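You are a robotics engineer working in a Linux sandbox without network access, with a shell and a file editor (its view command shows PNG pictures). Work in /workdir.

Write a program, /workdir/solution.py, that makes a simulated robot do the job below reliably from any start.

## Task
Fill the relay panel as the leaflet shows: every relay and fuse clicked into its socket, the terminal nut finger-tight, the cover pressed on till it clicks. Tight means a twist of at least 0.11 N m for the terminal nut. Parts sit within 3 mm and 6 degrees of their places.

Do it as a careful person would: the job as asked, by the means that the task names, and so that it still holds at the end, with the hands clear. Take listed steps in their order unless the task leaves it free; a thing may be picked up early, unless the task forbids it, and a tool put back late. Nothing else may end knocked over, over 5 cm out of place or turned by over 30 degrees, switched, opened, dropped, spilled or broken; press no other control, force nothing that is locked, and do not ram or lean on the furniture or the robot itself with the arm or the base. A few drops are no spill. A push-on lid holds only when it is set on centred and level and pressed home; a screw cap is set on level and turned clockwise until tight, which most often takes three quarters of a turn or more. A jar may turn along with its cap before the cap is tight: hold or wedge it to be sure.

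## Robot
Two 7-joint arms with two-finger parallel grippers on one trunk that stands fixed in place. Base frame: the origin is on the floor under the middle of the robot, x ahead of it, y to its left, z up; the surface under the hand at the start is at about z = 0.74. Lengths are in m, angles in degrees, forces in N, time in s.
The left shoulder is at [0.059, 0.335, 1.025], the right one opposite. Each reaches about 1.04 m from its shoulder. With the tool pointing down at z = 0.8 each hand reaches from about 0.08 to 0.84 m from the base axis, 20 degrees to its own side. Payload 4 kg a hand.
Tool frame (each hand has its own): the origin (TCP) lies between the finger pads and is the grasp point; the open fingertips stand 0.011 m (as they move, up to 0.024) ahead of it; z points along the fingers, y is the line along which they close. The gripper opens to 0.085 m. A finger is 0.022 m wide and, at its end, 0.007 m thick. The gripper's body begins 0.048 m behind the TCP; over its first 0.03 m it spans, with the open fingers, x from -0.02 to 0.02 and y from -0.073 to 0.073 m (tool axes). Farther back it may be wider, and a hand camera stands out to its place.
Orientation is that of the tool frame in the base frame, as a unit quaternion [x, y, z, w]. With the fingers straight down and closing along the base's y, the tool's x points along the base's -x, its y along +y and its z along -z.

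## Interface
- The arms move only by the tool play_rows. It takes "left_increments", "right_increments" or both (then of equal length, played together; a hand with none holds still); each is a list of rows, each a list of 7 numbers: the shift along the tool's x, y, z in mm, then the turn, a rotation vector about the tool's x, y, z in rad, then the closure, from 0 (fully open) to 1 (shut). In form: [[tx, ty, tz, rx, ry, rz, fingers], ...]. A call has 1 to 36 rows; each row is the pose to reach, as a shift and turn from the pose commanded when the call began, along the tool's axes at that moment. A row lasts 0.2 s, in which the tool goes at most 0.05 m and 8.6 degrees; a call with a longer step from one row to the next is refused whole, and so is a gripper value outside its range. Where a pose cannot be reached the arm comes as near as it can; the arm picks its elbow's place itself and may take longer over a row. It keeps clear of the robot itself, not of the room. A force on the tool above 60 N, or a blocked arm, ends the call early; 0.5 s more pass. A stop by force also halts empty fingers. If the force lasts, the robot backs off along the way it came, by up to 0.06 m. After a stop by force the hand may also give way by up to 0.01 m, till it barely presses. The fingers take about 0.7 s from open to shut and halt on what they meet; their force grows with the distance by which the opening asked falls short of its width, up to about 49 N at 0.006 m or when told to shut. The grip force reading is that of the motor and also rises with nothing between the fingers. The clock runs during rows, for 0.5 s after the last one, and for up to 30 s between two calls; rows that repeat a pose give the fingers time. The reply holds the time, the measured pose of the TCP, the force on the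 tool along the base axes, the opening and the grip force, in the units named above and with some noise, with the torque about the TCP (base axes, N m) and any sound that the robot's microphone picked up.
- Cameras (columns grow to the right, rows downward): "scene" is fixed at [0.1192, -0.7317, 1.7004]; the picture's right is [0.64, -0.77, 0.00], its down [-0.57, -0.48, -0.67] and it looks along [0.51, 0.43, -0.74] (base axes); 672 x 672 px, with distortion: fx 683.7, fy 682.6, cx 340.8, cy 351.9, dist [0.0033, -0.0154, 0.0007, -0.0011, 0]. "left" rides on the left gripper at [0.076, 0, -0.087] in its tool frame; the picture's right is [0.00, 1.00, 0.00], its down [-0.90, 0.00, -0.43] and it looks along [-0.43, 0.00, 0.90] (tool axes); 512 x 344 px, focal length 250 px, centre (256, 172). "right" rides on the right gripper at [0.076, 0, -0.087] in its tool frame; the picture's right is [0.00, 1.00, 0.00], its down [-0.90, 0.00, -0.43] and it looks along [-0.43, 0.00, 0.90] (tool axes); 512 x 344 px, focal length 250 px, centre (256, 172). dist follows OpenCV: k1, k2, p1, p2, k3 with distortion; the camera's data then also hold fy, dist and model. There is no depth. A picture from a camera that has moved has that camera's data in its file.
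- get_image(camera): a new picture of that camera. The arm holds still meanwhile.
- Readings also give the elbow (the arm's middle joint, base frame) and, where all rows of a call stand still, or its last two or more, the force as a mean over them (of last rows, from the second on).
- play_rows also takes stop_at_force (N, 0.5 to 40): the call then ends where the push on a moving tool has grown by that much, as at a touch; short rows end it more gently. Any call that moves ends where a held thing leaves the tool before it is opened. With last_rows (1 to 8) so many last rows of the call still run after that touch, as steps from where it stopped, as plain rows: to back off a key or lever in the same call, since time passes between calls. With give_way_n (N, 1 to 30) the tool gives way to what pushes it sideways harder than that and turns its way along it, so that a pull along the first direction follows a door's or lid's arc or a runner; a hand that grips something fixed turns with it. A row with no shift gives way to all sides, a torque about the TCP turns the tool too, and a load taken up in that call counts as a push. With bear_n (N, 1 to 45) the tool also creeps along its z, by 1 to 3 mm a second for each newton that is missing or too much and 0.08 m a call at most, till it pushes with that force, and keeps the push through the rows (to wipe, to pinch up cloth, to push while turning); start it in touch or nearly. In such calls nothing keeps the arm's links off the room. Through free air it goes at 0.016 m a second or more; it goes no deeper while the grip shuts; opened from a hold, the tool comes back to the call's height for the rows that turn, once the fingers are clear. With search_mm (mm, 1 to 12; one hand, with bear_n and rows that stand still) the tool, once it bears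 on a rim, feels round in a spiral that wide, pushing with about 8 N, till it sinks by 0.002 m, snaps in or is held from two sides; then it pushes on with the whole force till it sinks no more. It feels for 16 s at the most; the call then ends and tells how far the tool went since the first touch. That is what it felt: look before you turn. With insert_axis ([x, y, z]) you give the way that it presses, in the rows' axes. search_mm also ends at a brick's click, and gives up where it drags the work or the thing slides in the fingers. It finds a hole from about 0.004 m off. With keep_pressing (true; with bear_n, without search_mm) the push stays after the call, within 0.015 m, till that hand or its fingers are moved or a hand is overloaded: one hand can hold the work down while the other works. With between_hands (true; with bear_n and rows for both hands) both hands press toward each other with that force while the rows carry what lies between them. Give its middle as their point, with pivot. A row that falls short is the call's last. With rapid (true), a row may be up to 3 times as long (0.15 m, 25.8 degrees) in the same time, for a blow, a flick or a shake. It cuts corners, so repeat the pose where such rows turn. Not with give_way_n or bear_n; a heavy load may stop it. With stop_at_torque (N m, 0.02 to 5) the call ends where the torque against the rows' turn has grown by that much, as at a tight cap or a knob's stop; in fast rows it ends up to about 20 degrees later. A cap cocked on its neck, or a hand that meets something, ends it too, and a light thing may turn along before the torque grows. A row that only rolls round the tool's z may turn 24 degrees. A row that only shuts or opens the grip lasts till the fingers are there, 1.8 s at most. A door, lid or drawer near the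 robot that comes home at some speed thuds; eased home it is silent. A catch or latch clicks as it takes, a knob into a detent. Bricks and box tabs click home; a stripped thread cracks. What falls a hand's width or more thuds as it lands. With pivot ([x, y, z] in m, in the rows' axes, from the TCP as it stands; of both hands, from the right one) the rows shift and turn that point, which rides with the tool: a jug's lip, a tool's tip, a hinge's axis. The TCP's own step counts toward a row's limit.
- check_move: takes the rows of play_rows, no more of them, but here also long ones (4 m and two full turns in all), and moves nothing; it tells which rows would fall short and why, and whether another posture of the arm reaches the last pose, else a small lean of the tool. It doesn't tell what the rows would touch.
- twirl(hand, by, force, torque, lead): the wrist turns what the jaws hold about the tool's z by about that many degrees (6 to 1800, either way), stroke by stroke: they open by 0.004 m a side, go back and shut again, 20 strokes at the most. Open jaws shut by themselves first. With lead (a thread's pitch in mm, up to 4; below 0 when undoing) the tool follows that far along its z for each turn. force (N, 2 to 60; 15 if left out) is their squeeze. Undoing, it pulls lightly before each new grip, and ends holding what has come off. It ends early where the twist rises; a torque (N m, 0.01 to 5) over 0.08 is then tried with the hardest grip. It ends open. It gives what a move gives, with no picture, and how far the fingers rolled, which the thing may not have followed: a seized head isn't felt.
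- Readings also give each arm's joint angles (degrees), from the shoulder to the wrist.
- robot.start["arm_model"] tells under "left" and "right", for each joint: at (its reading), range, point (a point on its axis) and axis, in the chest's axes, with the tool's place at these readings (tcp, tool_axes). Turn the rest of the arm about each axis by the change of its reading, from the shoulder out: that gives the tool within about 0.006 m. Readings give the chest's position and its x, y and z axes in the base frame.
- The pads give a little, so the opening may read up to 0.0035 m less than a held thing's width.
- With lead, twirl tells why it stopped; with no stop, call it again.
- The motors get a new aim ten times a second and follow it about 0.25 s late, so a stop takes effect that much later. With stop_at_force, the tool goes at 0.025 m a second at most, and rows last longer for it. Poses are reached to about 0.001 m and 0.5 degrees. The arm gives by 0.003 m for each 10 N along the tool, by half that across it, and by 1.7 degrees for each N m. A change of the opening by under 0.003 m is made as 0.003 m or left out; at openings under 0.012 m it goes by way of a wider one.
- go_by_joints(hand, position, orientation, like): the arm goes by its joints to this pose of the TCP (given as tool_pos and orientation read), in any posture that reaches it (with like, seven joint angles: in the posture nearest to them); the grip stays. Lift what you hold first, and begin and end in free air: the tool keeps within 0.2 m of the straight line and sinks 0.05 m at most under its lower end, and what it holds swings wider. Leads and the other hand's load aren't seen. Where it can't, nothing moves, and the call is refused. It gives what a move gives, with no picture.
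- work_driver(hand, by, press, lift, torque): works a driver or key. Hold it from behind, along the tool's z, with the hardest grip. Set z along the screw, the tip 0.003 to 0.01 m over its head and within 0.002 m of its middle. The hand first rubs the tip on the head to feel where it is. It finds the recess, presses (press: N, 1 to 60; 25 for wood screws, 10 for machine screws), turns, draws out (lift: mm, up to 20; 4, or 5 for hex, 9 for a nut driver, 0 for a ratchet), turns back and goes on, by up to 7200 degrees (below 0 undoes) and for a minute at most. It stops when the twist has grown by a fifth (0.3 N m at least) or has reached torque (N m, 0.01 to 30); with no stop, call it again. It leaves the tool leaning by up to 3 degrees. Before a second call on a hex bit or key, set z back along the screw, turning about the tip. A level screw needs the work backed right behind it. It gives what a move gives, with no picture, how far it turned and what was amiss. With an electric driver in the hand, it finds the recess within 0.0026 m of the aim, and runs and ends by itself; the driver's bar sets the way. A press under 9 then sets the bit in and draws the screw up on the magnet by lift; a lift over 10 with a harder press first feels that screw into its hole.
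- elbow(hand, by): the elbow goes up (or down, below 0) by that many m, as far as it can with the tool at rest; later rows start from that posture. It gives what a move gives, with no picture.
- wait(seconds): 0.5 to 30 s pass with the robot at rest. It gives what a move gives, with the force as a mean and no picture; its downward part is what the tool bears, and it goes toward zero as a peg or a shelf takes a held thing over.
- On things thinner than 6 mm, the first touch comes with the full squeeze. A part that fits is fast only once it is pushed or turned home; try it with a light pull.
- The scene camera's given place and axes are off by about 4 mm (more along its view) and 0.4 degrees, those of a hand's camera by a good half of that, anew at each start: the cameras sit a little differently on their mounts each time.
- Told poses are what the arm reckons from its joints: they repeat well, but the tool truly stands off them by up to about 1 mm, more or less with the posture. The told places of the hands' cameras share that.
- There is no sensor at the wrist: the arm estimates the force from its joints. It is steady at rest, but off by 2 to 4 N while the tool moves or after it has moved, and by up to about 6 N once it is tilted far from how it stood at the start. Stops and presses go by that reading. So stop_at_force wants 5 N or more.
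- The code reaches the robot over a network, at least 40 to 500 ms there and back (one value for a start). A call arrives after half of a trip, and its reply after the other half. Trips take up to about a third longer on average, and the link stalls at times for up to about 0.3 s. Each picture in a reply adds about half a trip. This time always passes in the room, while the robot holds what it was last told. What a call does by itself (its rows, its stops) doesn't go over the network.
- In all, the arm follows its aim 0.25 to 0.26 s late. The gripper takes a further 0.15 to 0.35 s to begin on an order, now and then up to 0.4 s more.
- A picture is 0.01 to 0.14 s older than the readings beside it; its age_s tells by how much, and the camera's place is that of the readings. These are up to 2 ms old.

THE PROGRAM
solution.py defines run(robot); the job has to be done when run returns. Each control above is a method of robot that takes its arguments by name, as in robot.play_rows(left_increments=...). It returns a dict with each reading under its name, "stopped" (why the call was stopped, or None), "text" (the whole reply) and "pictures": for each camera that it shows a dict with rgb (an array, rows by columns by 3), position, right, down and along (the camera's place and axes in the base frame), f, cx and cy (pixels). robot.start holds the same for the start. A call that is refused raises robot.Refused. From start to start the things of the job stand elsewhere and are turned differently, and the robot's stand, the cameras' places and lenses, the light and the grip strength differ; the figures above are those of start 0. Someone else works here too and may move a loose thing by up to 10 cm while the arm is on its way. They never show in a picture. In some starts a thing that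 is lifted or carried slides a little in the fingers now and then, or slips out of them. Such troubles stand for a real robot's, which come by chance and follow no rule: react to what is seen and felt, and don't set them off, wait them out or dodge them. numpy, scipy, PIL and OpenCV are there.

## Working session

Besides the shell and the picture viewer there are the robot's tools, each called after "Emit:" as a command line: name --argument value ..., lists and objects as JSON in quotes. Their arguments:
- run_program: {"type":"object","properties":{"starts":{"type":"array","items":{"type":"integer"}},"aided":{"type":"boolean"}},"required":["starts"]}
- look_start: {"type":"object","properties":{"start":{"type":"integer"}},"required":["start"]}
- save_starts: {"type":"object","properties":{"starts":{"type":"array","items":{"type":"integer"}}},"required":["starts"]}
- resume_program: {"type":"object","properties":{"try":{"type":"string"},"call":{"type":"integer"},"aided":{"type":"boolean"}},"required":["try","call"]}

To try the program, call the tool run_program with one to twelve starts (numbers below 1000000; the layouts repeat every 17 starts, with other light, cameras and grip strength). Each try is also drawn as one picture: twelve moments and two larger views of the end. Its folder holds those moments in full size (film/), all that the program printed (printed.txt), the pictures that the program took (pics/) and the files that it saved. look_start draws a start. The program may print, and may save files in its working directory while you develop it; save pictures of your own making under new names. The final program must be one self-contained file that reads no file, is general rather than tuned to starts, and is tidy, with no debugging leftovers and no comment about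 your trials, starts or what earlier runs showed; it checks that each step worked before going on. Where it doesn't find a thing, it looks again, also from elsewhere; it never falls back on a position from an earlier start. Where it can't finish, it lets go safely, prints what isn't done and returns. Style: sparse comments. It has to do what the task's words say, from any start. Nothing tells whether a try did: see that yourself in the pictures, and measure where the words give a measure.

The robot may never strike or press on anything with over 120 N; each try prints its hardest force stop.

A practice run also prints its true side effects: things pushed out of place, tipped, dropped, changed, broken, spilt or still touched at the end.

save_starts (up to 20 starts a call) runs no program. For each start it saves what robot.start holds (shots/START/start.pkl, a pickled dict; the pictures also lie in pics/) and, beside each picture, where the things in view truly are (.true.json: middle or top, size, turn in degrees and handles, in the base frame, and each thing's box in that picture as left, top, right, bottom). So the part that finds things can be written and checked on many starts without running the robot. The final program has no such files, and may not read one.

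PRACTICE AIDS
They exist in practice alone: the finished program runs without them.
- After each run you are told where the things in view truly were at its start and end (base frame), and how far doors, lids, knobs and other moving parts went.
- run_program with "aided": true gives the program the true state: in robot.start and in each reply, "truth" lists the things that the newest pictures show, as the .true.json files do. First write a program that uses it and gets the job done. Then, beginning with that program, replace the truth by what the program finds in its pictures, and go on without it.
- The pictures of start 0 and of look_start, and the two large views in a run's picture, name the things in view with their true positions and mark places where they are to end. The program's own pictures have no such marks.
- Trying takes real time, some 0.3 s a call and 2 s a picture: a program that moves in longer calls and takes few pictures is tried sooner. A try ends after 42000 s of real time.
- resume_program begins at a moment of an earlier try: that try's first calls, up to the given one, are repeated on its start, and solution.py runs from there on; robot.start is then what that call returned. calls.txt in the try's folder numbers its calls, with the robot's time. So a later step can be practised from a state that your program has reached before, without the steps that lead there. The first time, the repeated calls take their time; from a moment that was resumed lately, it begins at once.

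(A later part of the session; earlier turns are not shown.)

Emit:
run_program --starts '[0,1,2,3,4,5,7,8,10,11,13,14]' --aided true

```text
start 0: the program ran to its end; ended at 520 s after 321 calls; force stops 0; side effects: none; picture: runs/017_start0/film.png
truly, at the start (base frame, m): grey panel relay middle [0.786, 0.255, 0.754], turned -151.0 degrees; black panel relay middle [0.662, -0.042, 0.757], turned -90.0 degrees; purple panel relay middle [0.441, -0.132, 0.754], turned -14.0 degrees; black panel relay middle [0.735, -0.028, 0.754], turned 83.0 degrees; grey panel relay middle [0.496, -0.269, 0.754], turned 67.0 degrees; green thirty amp fuse middle [0.599, 0.232, 0.75], turned 144.0 degrees; blue sixty amp fuse middle [0.412, 0.003, 0.744], turned -109.0 degrees; yellow twenty amp fuse middle [0.337, 0.069, 0.744], turned 70.0 degrees; red fifty amp fuse middle [0.744, 0.116, 0.744], turned -66.0 degrees; orange forty amp fuse middle [0.6, 0.291, 0.744], turned -126.0 degrees; red fifty amp fuse middle [0.511, 0.034, 0.748], turned 38.0 degrees; yellow twenty amp fuse middle [0.742, 0.043, 0.744], turned -41.0 degrees; orange forty amp fuse middle [0.507, 0.256, 0.744], turned -105.0 degrees; green thirty amp fuse middle [0.46, -0.04, 0.744], turned -160.0 degrees; blue sixty amp fuse middle [0.442, 0.134, 0.744], turned 96.0 degrees; terminal nut middle [0.439, -0.379, 0.749], turned 174.0 degrees
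truly, at the end (base frame, m): grey panel relay middle [0.724, -0.443, 0.754], turned -16.0 degrees; black panel relay middle [0.6, -0.267, 0.791], turned -115.0 degrees; purple panel relay middle [0.666, -0.196, 0.79], turned 90.0 degrees; black panel relay middle [0.632, -0.23, 0.792], turned 98.0 degrees; grey panel relay middle [0.703, -0.391, 0.754], turned 41.0 degrees; green thirty amp fuse middle [0.599, 0.232, 0.75], turned 144.0 degrees; blue sixty amp fuse middle [0.412, 0.003, 0.744], turned -109.0 degrees; yellow twenty amp fuse middle [0.337, 0.069, 0.744], turned 70.0 degrees; red fifty amp fuse middle [0.744, 0.116, 0.744], turned -66.0 degrees; orange forty amp fuse middle [0.6, 0.291, 0.744], turned -126.0 degrees; red fifty amp fuse middle [0.511, 0.034, 0.748], turned 38.0 degrees; yellow twenty amp fuse middle [0.742, 0.043, 0.744], turned -41.0 degrees; orange forty amp fuse middle [0.507, 0.256, 0.744], turned -105.0 degrees; green thirty amp fuse middle [0.46, -0.04, 0.744], turned -160.0 degrees; blue sixty amp fuse middle [0.442, 0.134, 0.744], turned 96.0 degrees; terminal nut middle [0.439, -0.379, 0.749], turned 174.0 degrees
seated 1 clock 520 real 439 cpu 23

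start 1: the program ran to its end; ended at 925 s after 434 calls; force stops 0; side effects: none; picture: runs/017_start1/film.png
truly, at the start (base frame, m): grey panel relay middle [0.759, 0.406, 0.754], turned -154.0 degrees; black panel relay middle [0.676, 0.57, 0.754], turned -76.0 degrees; purple panel relay middle [0.747, 0.531, 0.754], turned 173.0 degrees; black panel relay middle [0.431, 0.477, 0.754], turned 156.0 degrees; grey panel relay middle [0.721, 0.063, 0.756], turned -97.0 degrees; green thirty amp fuse middle [0.423, 0.066, 0.744], turned 111.0 degrees; blue sixty amp fuse middle [0.578, 0.216, 0.749], turned -48.0 degrees; yellow twenty amp fuse middle [0.503, 0.301, 0.744], turned -66.0 degrees; red fifty amp fuse middle [0.415, 0.197, 0.744], turned -134.0 degrees; orange forty amp fuse middle [0.662, 0.504, 0.744], turned 116.0 degrees; red fifty amp fuse middle [0.383, 0.379, 0.744], turned 72.0 degrees; yellow twenty amp fuse middle [0.73, 0.204, 0.744], turned 104.0 degrees; orange forty amp fuse middle [0.397, 0.137, 0.744], turned 131.0 degrees; green thirty amp fuse middle [0.573, 0.268, 0.765], turned -31.0 degrees; blue sixty amp fuse middle [0.729, 0.15, 0.744], turned 39.0 degrees; terminal nut middle [0.462, -0.128, 0.749], turned -159.0 degrees
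truly, at the end (base frame, m): grey panel relay middle [0.589, 0.125, 0.793], turned -90.0 degrees; black panel relay middle [0.631, 0.16, 0.793], turned -96.0 degrees; purple panel relay middle [0.666, 0.054, 0.79], turned 90.0 degrees; black panel relay middle [0.59, 0.084, 0.789], turned 97.0 degrees; grey panel relay middle [0.632, 0.024, 0.789], turned -179.0 degrees; green thirty amp fuse middle [0.423, 0.066, 0.744], turned 111.0 degrees; blue sixty amp fuse middle [0.578, 0.216, 0.749], turned -48.0 degrees; yellow twenty amp fuse middle [0.503, 0.301, 0.744], turned -66.0 degrees; red fifty amp fuse middle [0.415, 0.197, 0.744], turned -134.0 degrees; orange forty amp fuse middle [0.662, 0.504, 0.744], turned 116.0 degrees; red fifty amp fuse middle [0.383, 0.379, 0.744], turned 72.0 degrees; yellow twenty amp fuse middle [0.73, 0.204, 0.744], turned 104.0 degrees; orange forty amp fuse middle [0.397, 0.137, 0.744], turned 131.0 degrees; green thirty amp fuse middle [0.573, 0.268, 0.765], turned -31.0 degrees; blue sixty amp fuse middle [0.729, 0.15, 0.744], turned 39.0 degrees; terminal nut middle [0.462, -0.128, 0.749], turned -159.0 degrees
seated 1 clock 925 real 705 cpu 35

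start 2: the program ran to its end; ended at 590 s after 318 calls; force stops 0; side effects: none; picture: runs/017_start2/film.png
truly, at the start (base frame, m): grey panel relay middle [0.375, 0.297, 0.754], turned -74.0 degrees; black panel relay middle [0.507, 0.121, 0.757], turned 178.0 degrees; purple panel relay middle [0.807, 0.237, 0.754], turned -14.0 degrees; black panel relay middle [0.389, 0.037, 0.754], turned 143.0 degrees; grey panel relay middle [0.476, 0.027, 0.754], turned -117.0 degrees; green thirty amp fuse middle [0.705, 0.242, 0.751], turned 38.0 degrees; blue sixty amp fuse middle [0.766, 0.175, 0.744], turned 119.0 degrees; yellow twenty amp fuse middle [0.438, 0.279, 0.744], turned -41.0 degrees; red fifty amp fuse middle [0.403, -0.123, 0.744], turned 36.0 degrees; orange forty amp fuse middle [0.472, -0.11, 0.744], turned 53.0 degrees; red fifty amp fuse middle [0.421, 0.373, 0.744], turned 97.0 degrees; yellow twenty amp fuse middle [0.605, 0.354, 0.744], turned 4.0 degrees; orange forty amp fuse middle [0.759, 0.084, 0.744], turned -120.0 degrees; green thirty amp fuse middle [0.37, 0.142, 0.744], turned 56.0 degrees; blue sixty amp fuse middle [0.763, -0.06, 0.744], turned 53.0 degrees; terminal nut middle [0.451, -0.423, 0.749], turned 17.0 degrees
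truly, at the end (base frame, m): grey panel relay middle [0.286, 0.037, 0.754], turned 8.0 degrees; black panel relay middle [0.631, -0.075, 0.793], turned 6.0 degrees; purple panel relay middle [0.666, -0.096, 0.791], turned 90.0 degrees; black panel relay middle [0.676, -0.272, 0.759], turned 85.0 degrees; grey panel relay middle [0.603, -0.156, 0.79], turned 90.0 degrees; green thirty amp fuse middle [0.705, 0.242, 0.751], turned 38.0 degrees; blue sixty amp fuse middle [0.766, 0.175, 0.744], turned 119.0 degrees; yellow twenty amp fuse middle [0.438, 0.279, 0.744], turned -41.0 degrees; red fifty amp fuse middle [0.403, -0.123, 0.744], turned 36.0 degrees; orange forty amp fuse middle [0.472, -0.11, 0.744], turned 53.0 degrees; red fifty amp fuse middle [0.421, 0.373, 0.744], turned 97.0 degrees; yellow twenty amp fuse middle [0.605, 0.354, 0.744], turned 4.0 degrees; orange forty amp fuse middle [0.759, 0.084, 0.744], turned -120.0 degrees; green thirty amp fuse middle [0.37, 0.142, 0.744], turned 56.0 degrees; blue sixty amp fuse middle [0.763, -0.06, 0.744], turned 53.0 degrees; terminal nut middle [0.451, -0.423, 0.749], turned 17.0 degrees
seated 1 clock 590 real 478 cpu 22

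start 3: the program ran to its end; ended at 668 s after 326 calls; force stops 0; side effects: none; picture: runs/017_start3/film.png
truly, at the start (base frame, m): grey panel relay middle [0.623, 0.182, 0.762], turned 178.0 degrees; black panel relay middle [0.623, 0.008, 0.758], turned -102.0 degrees; purple panel relay middle [0.747, -0.127, 0.754], turned -79.0 degrees; black panel relay middle [0.571, 0.006, 0.758], turned 84.0 degrees; grey panel relay middle [0.442, -0.05, 0.754], turned -119.0 degrees; green thirty amp fuse middle [0.513, 0.038, 0.749], turned -136.0 degrees; blue sixty amp fuse middle [0.772, 0.34, 0.744], turned -44.0 degrees; yellow twenty amp fuse middle [0.7, 0.055, 0.749], turned -113.0 degrees; red fifty amp fuse middle [0.55, 0.217, 0.763], turned 1.0 degrees; orange forty amp fuse middle [0.511, -0.091, 0.744], turned -79.0 degrees; red fifty amp fuse middle [0.38, 0.025, 0.744], turned 127.0 degrees; yellow twenty amp fuse middle [0.6, 0.382, 0.744], turned 87.0 degrees; orange forty amp fuse middle [0.414, 0.184, 0.744], turned -178.0 degrees; green thirty amp fuse middle [0.46, 0.089, 0.744], turned 71.0 degrees; blue sixty amp fuse middle [0.494, 0.188, 0.744], turned -132.0 degrees; terminal nut middle [0.468, -0.243, 0.749], turned 80.0 degrees
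truly, at the end (base frame, m): grey panel relay middle [0.631, 0.097, 0.767], turned -89.0 degrees; black panel relay middle [0.63, -0.352, 0.754], turned -17.0 degrees; purple panel relay middle [0.666, -0.146, 0.791], turned -90.0 degrees; black panel relay middle [0.503, -0.141, 0.754], turned -175.0 degrees; grey panel relay middle [0.635, -0.124, 0.784], turned 22.0 degrees; green thirty amp fuse middle [0.513, 0.038, 0.749], turned -136.0 degrees; yellow twenty amp fuse middle [0.701, 0.055, 0.749], turned -113.0 degrees; red fifty amp fuse middle [0.55, 0.217, 0.763], turned 1.0 degrees; orange forty amp fuse middle [0.511, -0.091, 0.744], turned -79.0 degrees; red fifty amp fuse middle [0.38, 0.025, 0.744], turned 127.0 degrees; yellow twenty amp fuse middle [0.6, 0.382, 0.744], turned 87.0 degrees; green thirty amp fuse middle [0.46, 0.089, 0.744], turned 71.0 degrees; blue sixty amp fuse middle [0.494, 0.188, 0.744], turned -132.0 degrees; terminal nut middle [0.468, -0.243, 0.749], turned 80.0 degrees; relay panel cover middle [0.657, -0.567, 0.778], turned 165.0 degrees; relay panel leaflet middle [0.887, -0.189, 0.873], turned -88.0 degrees
seated 1 clock 668 real 541 cpu 27

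start 4: the program ran to its end; ended at 645 s after 305 calls; force stops 0; side effects: none; picture: runs/017_start4/film.png
truly, at the start (base frame, m): grey panel relay middle [0.737, -0.126, 0.754], turned -22.0 degrees; black panel relay middle [0.661, 0.242, 0.754], turned -162.0 degrees; purple panel relay middle [0.722, 0.152, 0.759], turned -26.0 degrees; black panel relay middle [0.678, 0.298, 0.754], turned -169.0 degrees; grey panel relay middle [0.444, 0.098, 0.754], turned 136.0 degrees; green thirty amp fuse middle [0.839, 0.119, 0.744], turned -74.0 degrees; blue sixty amp fuse middle [0.732, 0.009, 0.744], turned 117.0 degrees; yellow twenty amp fuse middle [0.731, -0.065, 0.744], turned 119.0 degrees; red fifty amp fuse middle [0.506, -0.152, 0.744], turned 99.0 degrees; orange forty amp fuse middle [0.343, -0.08, 0.744], turned -98.0 degrees; red fifty amp fuse middle [0.727, -0.218, 0.744], turned 177.0 degrees; yellow twenty amp fuse middle [0.397, 0.262, 0.744], turned 46.0 degrees; orange forty amp fuse middle [0.499, -0.058, 0.744], turned 41.0 degrees; green thirty amp fuse middle [0.473, 0.018, 0.744], turned 134.0 degrees; blue sixty amp fuse middle [0.875, 0.057, 0.744], turned -40.0 degrees; terminal nut middle [0.462, -0.164, 0.749], turned 46.0 degrees
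truly, at the end (base frame, m): grey panel relay middle [0.747, -0.426, 0.754], turned 144.0 degrees; black panel relay middle [0.209, -0.37, 0.754], turned -5.0 degrees; purple panel relay middle [0.666, -0.196, 0.791], turned 90.0 degrees; black panel relay middle [0.717, -0.623, 0.754], turned -128.0 degrees; grey panel relay middle [0.632, -0.125, 0.792], turned 52.0 degrees; green thirty amp fuse middle [0.839, 0.119, 0.744], turned -74.0 degrees; blue sixty amp fuse middle [0.732, 0.009, 0.744], turned 117.0 degrees; yellow twenty amp fuse middle [0.731, -0.065, 0.744], turned 119.0 degrees; red fifty amp fuse middle [0.506, -0.152, 0.744], turned 99.0 degrees; orange forty amp fuse middle [0.343, -0.08, 0.744], turned -98.0 degrees; red fifty amp fuse middle [0.727, -0.218, 0.744], turned 177.0 degrees; orange forty amp fuse middle [0.499, -0.058, 0.744], turned 41.0 degrees; green thirty amp fuse middle [0.473, 0.018, 0.744], turned 134.0 degrees; blue sixty amp fuse middle [0.875, 0.057, 0.744], turned -40.0 degrees; terminal nut middle [0.462, -0.164, 0.749], turned 46.0 degrees; relay panel cover middle [0.552, -0.561, 0.778], turned 77.0 degrees
seated 1 clock 644 real 508 cpu 23

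start 5: the program ran to its end; ended at 634 s after 313 calls; force stops 0; side effects: none; picture: runs/017_start5/film.png
truly, at the start (base frame, m): grey panel relay middle [0.501, 0.177, 0.754], turned -164.0 degrees; black panel relay middle [0.506, 0.304, 0.754], turned 77.0 degrees; purple panel relay middle [0.371, 0.042, 0.754], turned 77.0 degrees; black panel relay middle [0.745, 0.132, 0.754], turned -88.0 degrees; grey panel relay middle [0.388, 0.327, 0.754], turned 145.0 degrees; green thirty amp fuse middle [0.451, 0.393, 0.744], turned 126.0 degrees; blue sixty amp fuse middle [0.417, 0.158, 0.744], turned 5.0 degrees; yellow twenty amp fuse middle [0.765, 0.19, 0.744], turned -84.0 degrees; red fifty amp fuse middle [0.35, 0.179, 0.744], turned -178.0 degrees; orange forty amp fuse middle [0.469, 0.069, 0.744], turned -173.0 degrees; red fifty amp fuse middle [0.588, 0.459, 0.744], turned 111.0 degrees; yellow twenty amp fuse middle [0.485, 0.469, 0.744], turned 69.0 degrees; orange forty amp fuse middle [0.752, 0.375, 0.744], turned 98.0 degrees; green thirty amp fuse middle [0.47, 0.13, 0.744], turned 91.0 degrees; blue sixty amp fuse middle [0.598, 0.17, 0.747], turned -5.0 degrees; terminal nut middle [0.456, -0.092, 0.749], turned -131.0 degrees
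truly, at the end (base frame, m): grey panel relay middle [0.612, 0.068, 0.79], turned -91.0 degrees; black panel relay middle [0.545, -0.272, 0.759], turned -160.0 degrees; purple panel relay middle [0.666, 0.005, 0.79], turned 90.0 degrees; black panel relay middle [0.627, 0.025, 0.794], turned 59.0 degrees; grey panel relay middle [0.671, -0.124, 0.784], turned -81.0 degrees; green thirty amp fuse middle [0.451, 0.393, 0.744], turned 126.0 degrees; blue sixty amp fuse middle [0.417, 0.158, 0.744], turned 5.0 degrees; yellow twenty amp fuse middle [0.765, 0.19, 0.744], turned -84.0 degrees; red fifty amp fuse middle [0.35, 0.179, 0.744], turned -178.0 degrees; orange forty amp fuse middle [0.469, 0.069, 0.744], turned -173.0 degrees; red fifty amp fuse middle [0.588, 0.459, 0.744], turned 111.0 degrees; yellow twenty amp fuse middle [0.485, 0.469, 0.744], turned 69.0 degrees; orange forty amp fuse middle [0.752, 0.375, 0.744], turned 98.0 degrees; green thirty amp fuse middle [0.47, 0.13, 0.744], turned 91.0 degrees; blue sixty amp fuse middle [0.598, 0.17, 0.747], turned -5.0 degrees; terminal nut middle [0.456, -0.092, 0.749], turned -131.0 degrees
seated 1 clock 634 real 500 cpu 21

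start 7: the program ran to its end; ended at 510 s after 304 calls; force stops 0; side effects: none; picture: runs/017_start7/film.png
truly, at the start (base frame, m): grey panel relay middle [0.671, 0.371, 0.754], turned 59.0 degrees; black panel relay middle [0.524, 0.376, 0.754], turned -28.0 degrees; purple panel relay middle [0.732, 0.098, 0.754], turned 111.0 degrees; black panel relay middle [0.508, 0.152, 0.758], turned 164.0 degrees; grey panel relay middle [0.764, 0.313, 0.754], turned -74.0 degrees; green thirty amp fuse middle [0.866, 0.173, 0.744], turned 48.0 degrees; blue sixty amp fuse middle [0.361, 0.112, 0.744], turned -122.0 degrees; yellow twenty amp fuse middle [0.701, 0.174, 0.75], turned 104.0 degrees; red fifty amp fuse middle [0.505, -0.089, 0.744], turned -71.0 degrees; orange forty amp fuse middle [0.696, 0.232, 0.751], turned -94.0 degrees; red fifty amp fuse middle [0.76, -0.043, 0.744], turned -115.0 degrees; yellow twenty amp fuse middle [0.466, 0.291, 0.744], turned -154.0 degrees; orange forty amp fuse middle [0.428, -0.015, 0.744], turned -86.0 degrees; green thirty amp fuse middle [0.759, 0.201, 0.744], turned 66.0 degrees; blue sixty amp fuse middle [0.476, -0.008, 0.744], turned 132.0 degrees; terminal nut middle [0.744, -0.26, 0.749], turned 151.0 degrees
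truly, at the end (base frame, m): grey panel relay middle [0.757, -0.312, 0.754], turned 66.0 degrees; black panel relay middle [0.589, -0.135, 0.793], turned 90.0 degrees; purple panel relay middle [0.667, -0.095, 0.791], turned 90.0 degrees; black panel relay middle [0.633, -0.322, 0.754], turned -9.0 degrees; grey panel relay middle [0.802, 0.124, 0.756], turned 40.0 degrees; green thirty amp fuse middle [0.866, 0.173, 0.744], turned 48.0 degrees; blue sixty amp fuse middle [0.361, 0.112, 0.744], turned -122.0 degrees; yellow twenty amp fuse middle [0.701, 0.174, 0.75], turned 104.0 degrees; red fifty amp fuse middle [0.505, -0.089, 0.744], turned -71.0 degrees; orange forty amp fuse middle [0.696, 0.232, 0.751], turned -94.0 degrees; red fifty amp fuse middle [0.76, -0.043, 0.744], turned -115.0 degrees; yellow twenty amp fuse middle [0.466, 0.291, 0.744], turned -154.0 degrees; orange forty amp fuse middle [0.428, -0.015, 0.744], turned -86.0 degrees; green thirty amp fuse middle [0.759, 0.201, 0.744], turned 66.0 degrees; blue sixty amp fuse middle [0.476, -0.008, 0.744], turned 132.0 degrees; terminal nut middle [0.744, -0.26, 0.749], turned 151.0 degrees
seated 1 clock 510 real 443 cpu 21

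start 8: the program ran to its end; ended at 603 s after 328 calls; force stops 0; side effects: none; picture: runs/017_start8/film.png
truly, at the start (base frame, m): grey panel relay middle [0.57, 0.153, 0.757], turned 98.0 degrees; black panel relay middle [0.782, 0.465, 0.754], turned 162.0 degrees; purple panel relay middle [0.725, 0.032, 0.758], turned -6.0 degrees; black panel relay middle [0.751, 0.133, 0.754], turned -50.0 degrees; grey panel relay middle [0.622, 0.283, 0.762], turned -80.0 degrees; green thirty amp fuse middle [0.486, 0.324, 0.744], turned 125.0 degrees; blue sixty amp fuse middle [0.775, 0.269, 0.744], turned -70.0 degrees; yellow twenty amp fuse middle [0.57, 0.33, 0.757], turned 78.0 degrees; red fifty amp fuse middle [0.48, 0.021, 0.744], turned 152.0 degrees; orange forty amp fuse middle [0.487, 0.096, 0.744], turned -60.0 degrees; red fifty amp fuse middle [0.398, 0.367, 0.744], turned -165.0 degrees; yellow twenty amp fuse middle [0.478, 0.424, 0.744], turned -110.0 degrees; orange forty amp fuse middle [0.409, 0.121, 0.744], turned 164.0 degrees; green thirty amp fuse middle [0.353, 0.2, 0.744], turned 141.0 degrees; blue sixty amp fuse middle [0.618, 0.18, 0.752], turned -136.0 degrees; terminal nut middle [0.48, -0.035, 0.749], turned 95.0 degrees
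truly, at the end (base frame, m): grey panel relay middle [0.64, -0.023, 0.787], turned 70.0 degrees; black panel relay middle [0.636, -0.078, 0.789], turned 2.0 degrees; purple panel relay middle [0.666, 0.004, 0.79], turned -90.0 degrees; black panel relay middle [0.724, -0.272, 0.754], turned -25.0 degrees; grey panel relay middle [0.594, -0.09, 0.798], turned 53.0 degrees; green thirty amp fuse middle [0.486, 0.324, 0.744], turned 125.0 degrees; blue sixty amp fuse middle [0.775, 0.269, 0.744], turned -70.0 degrees; yellow twenty amp fuse middle [0.57, 0.33, 0.757], turned 78.0 degrees; red fifty amp fuse middle [0.48, 0.021, 0.744], turned 152.0 degrees; orange forty amp fuse middle [0.487, 0.096, 0.744], turned -60.0 degrees; red fifty amp fuse middle [0.398, 0.367, 0.744], turned -165.0 degrees; yellow twenty amp fuse middle [0.478, 0.424, 0.744], turned -110.0 degrees; orange forty amp fuse middle [0.409, 0.121, 0.744], turned 164.0 degrees; green thirty amp fuse middle [0.353, 0.2, 0.744], turned 141.0 degrees; blue sixty amp fuse middle [0.618, 0.18, 0.752], turned -136.0 degrees; terminal nut middle [0.48, -0.035, 0.749], turned 95.0 degrees
seated 1 clock 603 real 502 cpu 22

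start 10: the program ran to its end; ended at 581 s after 295 calls; force stops 0; side effects: none; picture: runs/017_start10/film.png
truly, at the start (base frame, m): grey panel relay middle [0.553, 0.063, 0.754], turned -174.0 degrees; black panel relay middle [0.343, 0.043, 0.754], turned 10.0 degrees; purple panel relay middle [0.423, -0.039, 0.754], turned -148.0 degrees; black panel relay middle [0.765, -0.021, 0.754], turned 146.0 degrees; grey panel relay middle [0.443, 0.141, 0.754], turned -97.0 degrees; green thirty amp fuse middle [0.707, 0.247, 0.747], turned -90.0 degrees; blue sixty amp fuse middle [0.405, -0.166, 0.744], turned -47.0 degrees; yellow twenty amp fuse middle [0.783, 0.263, 0.744], turned 61.0 degrees; red fifty amp fuse middle [0.665, 0.054, 0.748], turned -38.0 degrees; orange forty amp fuse middle [0.519, -0.134, 0.748], turned -79.0 degrees; red fifty amp fuse middle [0.774, 0.166, 0.744], turned -78.0 degrees; yellow twenty amp fuse middle [0.598, 0.368, 0.744], turned 104.0 degrees; orange forty amp fuse middle [0.512, 0.162, 0.749], turned -142.0 degrees; green thirty amp fuse middle [0.483, -0.046, 0.744], turned 101.0 degrees; blue sixty amp fuse middle [0.387, 0.241, 0.744], turned 25.0 degrees; terminal nut middle [0.498, -0.307, 0.749], turned -52.0 degrees
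truly, at the end (base frame, m): grey panel relay middle [0.763, 0.11, 0.754], turned 166.0 degrees; black panel relay middle [0.437, -0.077, 0.754], turned -117.0 degrees; purple panel relay middle [0.666, -0.096, 0.79], turned 90.0 degrees; black panel relay middle [0.664, -0.056, 0.802], turned 93.0 degrees; grey panel relay middle [0.658, -0.222, 0.784], turned -66.0 degrees; green thirty amp fuse middle [0.707, 0.247, 0.747], turned -90.0 degrees; blue sixty amp fuse middle [0.405, -0.166, 0.744], turned -47.0 degrees; yellow twenty amp fuse middle [0.783, 0.263, 0.744], turned 61.0 degrees; red fifty amp fuse middle [0.665, 0.054, 0.748], turned -38.0 degrees; orange forty amp fuse middle [0.519, -0.134, 0.748], turned -79.0 degrees; red fifty amp fuse middle [0.774, 0.166, 0.744], turned -78.0 degrees; yellow twenty amp fuse middle [0.598, 0.368, 0.744], turned 104.0 degrees; orange forty amp fuse middle [0.512, 0.162, 0.749], turned -142.0 degrees; green thirty amp fuse middle [0.483, -0.046, 0.744], turned 101.0 degrees; blue sixty amp fuse middle [0.387, 0.241, 0.744], turned 25.0 degrees; terminal nut middle [0.498, -0.307, 0.749], turned -52.0 degrees
seated 1 clock 580 real 472 cpu 21

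start 11: the program ran to its end; ended at 726 s after 369 calls; force stops 0; side effects: none; picture: runs/017_start11/film.png
truly, at the start (base frame, m): grey panel relay middle [0.724, 0.06, 0.757], turned -23.0 degrees; black panel relay middle [0.678, 0.44, 0.754], turned 108.0 degrees; purple panel relay middle [0.856, 0.181, 0.754], turned 90.0 degrees; black panel relay middle [0.549, 0.162, 0.757], turned 111.0 degrees; grey panel relay middle [0.367, 0.169, 0.754], turned 88.0 degrees; green thirty amp fuse middle [0.537, 0.532, 0.744], turned -49.0 degrees; blue sixty amp fuse middle [0.449, -0.024, 0.744], turned 71.0 degrees; yellow twenty amp fuse middle [0.468, 0.235, 0.744], turned -94.0 degrees; red fifty amp fuse middle [0.488, -0.088, 0.744], turned 117.0 degrees; orange forty amp fuse middle [0.446, 0.444, 0.744], turned 144.0 degrees; red fifty amp fuse middle [0.711, 0.463, 0.744], turned -120.0 degrees; yellow twenty amp fuse middle [0.771, 0.36, 0.744], turned -143.0 degrees; orange forty amp fuse middle [0.426, 0.127, 0.744], turned 114.0 degrees; green thirty amp fuse middle [0.547, 0.474, 0.744], turned 85.0 degrees; blue sixty amp fuse middle [0.472, 0.048, 0.744], turned 1.0 degrees; terminal nut middle [0.484, 0.108, 0.749], turned -52.0 degrees
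truly, at the end (base frame, m): grey panel relay middle [0.594, -0.054, 0.792], turned -2.0 degrees; black panel relay middle [0.632, 0.027, 0.793], turned 43.0 degrees; purple panel relay middle [0.666, 0.005, 0.79], turned 90.0 degrees; black panel relay middle [0.334, 0.015, 0.754], turned 16.0 degrees; grey panel relay middle [0.631, -0.025, 0.793], turned -3.0 degrees; green thirty amp fuse middle [0.537, 0.532, 0.744], turned -49.0 degrees; blue sixty amp fuse middle [0.436, -0.068, 0.744], turned -147.0 degrees; red fifty amp fuse middle [0.488, -0.088, 0.744], turned 117.0 degrees; orange forty amp fuse middle [0.446, 0.444, 0.744], turned 144.0 degrees; red fifty amp fuse middle [0.711, 0.464, 0.744], turned -121.0 degrees; yellow twenty amp fuse middle [0.771, 0.36, 0.744], turned -143.0 degrees; orange forty amp fuse middle [0.426, 0.127, 0.744], turned 114.0 degrees; green thirty amp fuse middle [0.547, 0.474, 0.744], turned 85.0 degrees; blue sixty amp fuse middle [0.472, 0.048, 0.744], turned 1.0 degrees; terminal nut middle [0.484, 0.108, 0.749], turned -52.0 degrees; relay panel cover middle [0.56, -0.316, 0.778], turned -75.0 degrees
seated 1 clock 726 real 555 cpu 27

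start 13: the program ran to its end; ended at 678 s after 315 calls; force stops 0; side effects: none; picture: runs/017_start13/film.png
truly, at the start (base frame, m): grey panel relay middle [0.667, 0.274, 0.762], turned -127.0 degrees; black panel relay middle [0.499, -0.016, 0.754], turned 6.0 degrees; purple panel relay middle [0.67, 0.388, 0.754], turned -180.0 degrees; black panel relay middle [0.558, 0.109, 0.758], turned -173.0 degrees; grey panel relay middle [0.462, 0.037, 0.754], turned -101.0 degrees; green thirty amp fuse middle [0.521, -0.19, 0.744], turned -89.0 degrees; blue sixty amp fuse middle [0.538, 0.372, 0.744], turned 164.0 degrees; yellow twenty amp fuse middle [0.384, 0.117, 0.744], turned 84.0 degrees; red fifty amp fuse middle [0.87, 0.227, 0.744], turned 57.0 degrees; orange forty amp fuse middle [0.482, 0.134, 0.744], turned 127.0 degrees; red fifty amp fuse middle [0.763, 0.164, 0.744], turned 90.0 degrees; yellow twenty amp fuse middle [0.553, 0.05, 0.744], turned -129.0 degrees; orange forty amp fuse middle [0.774, 0.087, 0.744], turned -107.0 degrees; green thirty amp fuse middle [0.55, 0.254, 0.744], turned -42.0 degrees; blue sixty amp fuse middle [0.699, 0.22, 0.761], turned 0.0 degrees; terminal nut middle [0.44, -0.159, 0.749], turned 135.0 degrees
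truly, at the end (base frame, m): grey panel relay middle [0.682, -0.168, 0.788], turned -45.0 degrees; black panel relay middle [0.68, -0.07, 0.793], turned -177.0 degrees; purple panel relay middle [0.716, -0.096, 0.79], turned 90.0 degrees; black panel relay middle [0.686, 0.057, 0.759], turned 178.0 degrees; grey panel relay middle [0.353, -0.173, 0.754], turned -87.0 degrees; green thirty amp fuse middle [0.521, -0.19, 0.744], turned -89.0 degrees; blue sixty amp fuse middle [0.538, 0.372, 0.744], turned 164.0 degrees; yellow twenty amp fuse middle [0.384, 0.117, 0.744], turned 84.0 degrees; red fifty amp fuse middle [0.87, 0.227, 0.744], turned 57.0 degrees; orange forty amp fuse middle [0.482, 0.134, 0.744], turned 127.0 degrees; red fifty amp fuse middle [0.763, 0.164, 0.744], turned 90.0 degrees; yellow twenty amp fuse middle [0.553, 0.05, 0.744], turned -129.0 degrees; orange forty amp fuse middle [0.774, 0.087, 0.744], turned -107.0 degrees; green thirty amp fuse middle [0.55, 0.254, 0.744], turned -42.0 degrees; blue sixty amp fuse middle [0.699, 0.22, 0.761], turned 0.0 degrees; terminal nut middle [0.44, -0.159, 0.749], turned 135.0 degrees
seated 1 clock 678 real 530 cpu 22

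start 14: the program ran to its end; ended at 624 s after 359 calls; force stops 0; side effects: none; picture: runs/017_start14/film.png
truly, at the start (base frame, m): grey panel relay middle [0.768, 0.142, 0.754], turned 92.0 degrees; black panel relay middle [0.465, 0.295, 0.754], turned 100.0 degrees; purple panel relay middle [0.802, 0.206, 0.754], turned 109.0 degrees; black panel relay middle [0.688, 0.351, 0.754], turned -94.0 degrees; grey panel relay middle [0.738, -0.045, 0.754], turned -59.0 degrees; green thirty amp fuse middle [0.477, -0.105, 0.744], turned 90.0 degrees; blue sixty amp fuse middle [0.433, -0.178, 0.744], turned 105.0 degrees; yellow twenty amp fuse middle [0.33, 0.124, 0.744], turned 141.0 degrees; red fifty amp fuse middle [0.596, -0.006, 0.751], turned -172.0 degrees; orange forty amp fuse middle [0.482, -0.004, 0.744], turned -173.0 degrees; red fifty amp fuse middle [0.383, 0.013, 0.744], turned 62.0 degrees; yellow twenty amp fuse middle [0.443, 0.221, 0.744], turned 150.0 degrees; orange forty amp fuse middle [0.619, 0.175, 0.752], turned -74.0 degrees; green thirty amp fuse middle [0.448, 0.106, 0.744], turned -172.0 degrees; blue sixty amp fuse middle [0.605, 0.283, 0.749], turned -115.0 degrees; terminal nut middle [0.386, -0.13, 0.749], turned 159.0 degrees
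truly, at the end (base frame, m): grey panel relay middle [0.592, -0.244, 0.797], turned -100.0 degrees; black panel relay middle [0.635, -0.088, 0.79], turned 171.0 degrees; purple panel relay middle [0.666, -0.146, 0.791], turned 90.0 degrees; black panel relay middle [0.632, -0.185, 0.79], turned -178.0 degrees; grey panel relay middle [0.596, -0.083, 0.793], turned -90.0 degrees; green thirty amp fuse middle [0.477, -0.105, 0.744], turned 90.0 degrees; blue sixty amp fuse middle [0.433, -0.178, 0.744], turned 105.0 degrees; yellow twenty amp fuse middle [0.33, 0.124, 0.744], turned 141.0 degrees; red fifty amp fuse middle [0.596, -0.006, 0.751], turned -172.0 degrees; orange forty amp fuse middle [0.482, -0.004, 0.744], turned -173.0 degrees; red fifty amp fuse middle [0.383, 0.013, 0.744], turned 62.0 degrees; yellow twenty amp fuse middle [0.443, 0.221, 0.744], turned 150.0 degrees; orange forty amp fuse middle [0.619, 0.175, 0.752], turned -74.0 degrees; terminal nut middle [0.386, -0.13, 0.749], turned 159.0 degrees; relay panel cover middle [0.61, -0.459, 0.778], turned -38.0 degrees; fuse and relay holder middle [0.61, 0.15, 0.75], turned -90.0 degrees
seated 1 clock 624 real 499 cpu 24
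```

```bash
cd /workdir && ls && wc -l src/*.py && cat src/a_geometry.py src/b_arm.py
```

```text
ba.py
build.py
data
dev.py
e1.py
e2.py
ed.py
exp.py
exp_drop.py
o.png
pics
rep.sh
replay.py
runs
shots
solution.py
src
src_bak1
src_bak2
src_bak3
src_bak4
start0
t.py
t1.py
t2.py
t3.py
t4.py
t5.py
v
vw.py
   157 src/a_geometry.py
    94 src/b_arm.py
   126 src/c_rig.py
   338 src/d_view.py
    28 src/dev_survey.py
   255 src/e_things.py
   102 src/explore_base.py
   399 src/f_plan.py
   122 src/g_bench.py
   129 src/h_job.py
   395 src/i_steps.py
   111 src/z_dev.py
  2256 total
"""Fills the relay panel: relays, middle fuse row, front fuse row, terminal nut, cover.

A lying part is picked by one hand, taken over from its top by the other, and pressed into its socket.
Lengths are in metres. A part's frame has its origin on the seating face, z away from the blades, x along them.
"""
import functools
import itertools
import math
from collections import Counter
from contextlib import contextmanager, suppress
from dataclasses import dataclass, field, replace

import cv2
import numpy as np
from scipy import ndimage
from scipy.spatial.transform import Rotation

MM = 1e-3
UP = np.array([0.0, 0.0, 1.0])
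SIDES = ("left", "right")


# ---------------------------------------------------------------- geometry

def pose(R=None, p=(0, 0, 0)):
    T = np.eye(4)
    if R is not None:
        T[:3, :3] = R
    T[:3, 3] = p
    return T


def shift(x=0.0, y=0.0, z=0.0):
    return pose(p=(x, y, z))


def turn(axis, degrees):
    return pose(cv2.Rodrigues(np.eye(3)["xyz".index(axis)] * math.radians(degrees))[0])


DOWN = turn("y", 180)


def twist(v):
    return pose(Rotation.from_rotvec(v[3:6]).as_matrix(), v[:3])


def untwist(T):
    return np.r_[T[:3, 3], Rotation.from_matrix(T[:3, :3]).as_rotvec()]


def inv(T):
    return pose(T[:3, :3].T, -T[:3, :3].T @ T[:3, 3])


def apply(T, points):
    return np.asarray(points) @ T[:3, :3].T + T[:3, 3]


def unit(v):
    v = np.asarray(v, float)
    return v / (np.linalg.norm(v, axis=-1, keepdims=True) + 1e-12)


def axes(z, x):
    """Rotation with this z axis and its x axis as near to x as can be."""
    z = unit(z)
    y = unit(np.cross(z, x))
    return np.column_stack([np.cross(y, z), y, z])


def heading(degrees):
    return np.array([math.cos(math.radians(degrees)), math.sin(math.radians(degrees)), 0.0])


def bearing(v):
    return math.degrees(math.atan2(v[1], v[0]))


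def angle(a, b):
    return math.degrees(math.acos(np.clip(unit(a) @ unit(b), -1, 1)))


def gap(A, B):
    """Distance and angle (degrees) between two poses."""
    v = untwist(inv(A) @ B)
    return np.linalg.norm(v[:3]), math.degrees(np.linalg.norm(v[3:]))


def between(A, B, step):
    """Poses along the straight way from A to B, at most a step and 7.5 degrees apart."""
    v = untwist(inv(A) @ B)
    n = max(1, math.ceil(np.linalg.norm(v[:3]) / step), math.ceil(np.linalg.norm(v[3:]) / 0.13))
    return [A @ twist(v * k / n) for k in range(1, n + 1)]


def downward(p, yaw):
    return pose(axes(-UP, heading(yaw)), p)


def box(x, y, z):
    """Box as [low corner, high corner] from extents in mm; a single number is a half width."""
    return np.array([(-e, e) if np.isscalar(e) else sorted(e) for e in (x, y, z)], float).T * MM


def corners(b):
    return np.array(list(itertools.product(*b.T)))


def skin(b, step):
    """Points over the surface of a box."""
    lines = [np.linspace(lo, hi, max(2, math.ceil((hi - lo) / step) + 1)) for lo, hi in b.T]
    points = np.stack(np.meshgrid(*lines, indexing="ij"), -1).reshape(-1, 3)
    return points[((points == b[0]) | (points == b[1])).any(1)]


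def hidden(points, eyes, b):
    """For each eye, which of the points lie behind or in a box."""
    low, high = b[0] + 0.6 * MM - points, b[1] - 0.6 * MM - points
    enter, leave = 0.0, 1.0
    for k in range(3):
        ray = 1 / (eyes[:, k, None] - points[:, k] + 1e-9)
        one, two = low[:, k] * ray, high[:, k] * ray
        enter, leave = np.maximum(enter, np.minimum(one, two)), np.minimum(leave, np.maximum(one, two))
    return enter < leave


def grown(b, by):
    return b + [[-by], [by]]


# ---------------------------------------------------------------- the hand's shape

OPEN = 85 * MM
WRIST = 309.5 * MM
CAMERA_AT = np.array([76, 0, -87]) * MM
CAMERA_AXES = axes([-0.4305, 0, 0.9026], [0, 1, 0])
HAND_BOXES = [box(20, 76, (-100, -48)), box(40, 43, (-310, -95)), box((-56, -30), 19, (-122, -80)),
              box((68, 102), 16, (-120, -79)), box((38, 70), 8, (-128, -100)), box((36, 90), 46, (-163, -136))]


def closure_for(width):
    return float(np.clip(1 - width / OPEN, 0, 1))


def tip(width):
    """How far the fingertips stand ahead of the TCP at this opening."""
    return math.sqrt(0.0570 ** 2 - (width / 2 - 0.005) ** 2) - 0.0326


def finger_boxes(width):
    w, t = width / 2 / MM, tip(width) / MM
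    out = []
    for s in (-1, 1):
        out += [box(11, (s * w, s * (w + 7)), (t - 38, t)), box(7.5, (s * w, s * (w + 13.5)), (t - 40, t - 6)),
                box(15, (s * w, s * (w + 16)), (t - 50, t - 37)), box(19.5, (s * 0.7 * w, s * (w + 33)), (t - 72, t - 43))]
    return out


# ---------------------------------------------------------------- arms

class Trouble(Exception):
    """A step did not work; the caller may try again."""


class Refusal(Trouble):
    """The robot would not make a move, or not all of it, though it met nothing."""


class Stuck(Trouble):
    """Nothing more can be done about a part for now."""


class Arm:
    def __init__(self, start, side):
        model = start["arm_model"][side]
        chest = pose(np.array(start["chest axes"], float).T, start["chest position"])
        self.side = side
        self.sign = 1 if side == "left" else -1
        self.zero = np.radians(model["at"])
        self.limits = np.radians(model["range"]) + np.radians([4, -4])
        self.limits[3, 0] = math.radians(16)
        self.points = apply(chest, model["point"])
        self.axes = unit(np.array(model["axis"]) @ chest[:3, :3].T)
        self.tool = chest @ pose(Rotation.from_matrix(np.array(model["tool_axes"]).T).as_matrix(), model["tcp"])
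        self.skew = np.array([np.cross(np.eye(3), w) for w in self.axes])
        self.shoulder = self.points[1]
        self.read(start)
        self.aim = self.T.copy()
        self.closure = 0.0
        self.load = None
        self.span = 0.0
        self.camera = None

    def read(self, reply):
        s = self.side
        self.T = pose(Rotation.from_quat(reply[s + "_orientation"]).as_matrix(), reply[s + "_tool_pos"])
        self.q = np.radians(reply[s + "_joint angles"])
        self.width = reply[s + "_gripper_width"]
        self.force = np.array(reply[s + "_contact_force"])

    def forward(self, q):
        """Tool pose, and the joints' places and axes."""
        d = (q - self.zero)[:, None, None]
        steps = np.eye(3) + np.sin(d) * self.skew + (1 - np.cos(d)) * (self.skew @ self.skew)
        R, t = np.eye(3), np.zeros(3)
        places, directions = np.empty((7, 3)), np.empty((7, 3))
        for i in range(7):
            places[i], directions[i] = R @ self.points[i] + t, R @ self.axes[i]
            R = R @ steps[i]
            t = places[i] - R @ self.points[i]
        return pose(R, t) @ self.tool, places, directions

    def in_range(self, T):
        wrist = T[:3, 3] - WRIST * T[:3, 2]
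        own, other = np.linalg.norm(wrist - self.shoulder * [(1, 1, 1), (1, -1, 1)], axis=1)
        return 0.3 < own < 0.728 and other > 0.33 and own + other > 0.74

    def solve(self, T, seed=None):
        """Joint angles for a tool pose, elbow up or else nearest to the seed; None if out of reach."""
        if not self.in_range(T):
            return None
        if seed is not None:
            return self.descend(T, seed, None)
        swing = -self.sign * bearing(T[:3, 3] - WRIST * T[:3, 2] - self.shoulder)
        for elbow in (-30, 0, -60):
            rest = np.radians([swing - 0.42 * elbow, 40, elbow, 85, 10, 60, 0])
            D = inv(self.forward(rest)[0]) @ T
            roll = math.atan2(D[1, 0] - D[0, 1], D[0, 0] + D[1, 1])
            rest[6] = roll * np.sign(self.axes[6] @ self.tool[:3, 2])
            q = self.descend(T, rest, rest[2])
            if q is not None:
                return q
        return None

    def descend(self, T, q, elbow):
        q = np.array(q, float)
        for i in range(30):
            F, places, directions = self.forward(q)
            error = np.r_[T[:3, 3] - F[:3, 3], 0.3 * cv2.Rodrigues(T[:3, :3] @ F[:3, :3].T)[0].ravel()]
            if np.linalg.norm(error) < 2e-4:
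                if elbow is not None:
                    q[6] = (q[6] + np.pi) % (2 * np.pi) - np.pi
                return q if ((q > self.limits[:, 0]) & (q < self.limits[:, 1])).all() else None
            J = np.vstack([np.cross(directions, F[:3, 3] - places).T, 0.3 * directions.T])
            if elbow is not None:
                J, error = np.vstack([J, 0.1 * np.eye(7)[2]]), np.r_[error, 0.1 * (elbow - q[2])]
            step = J.T @ np.linalg.solve(J @ J.T + 1e-5 * np.eye(len(J)), error)
            q += step * min(1.0, 0.5 / max(1e-9, np.abs(step).max()))
            q[3] = max(q[3], 0.15)
        return None
```

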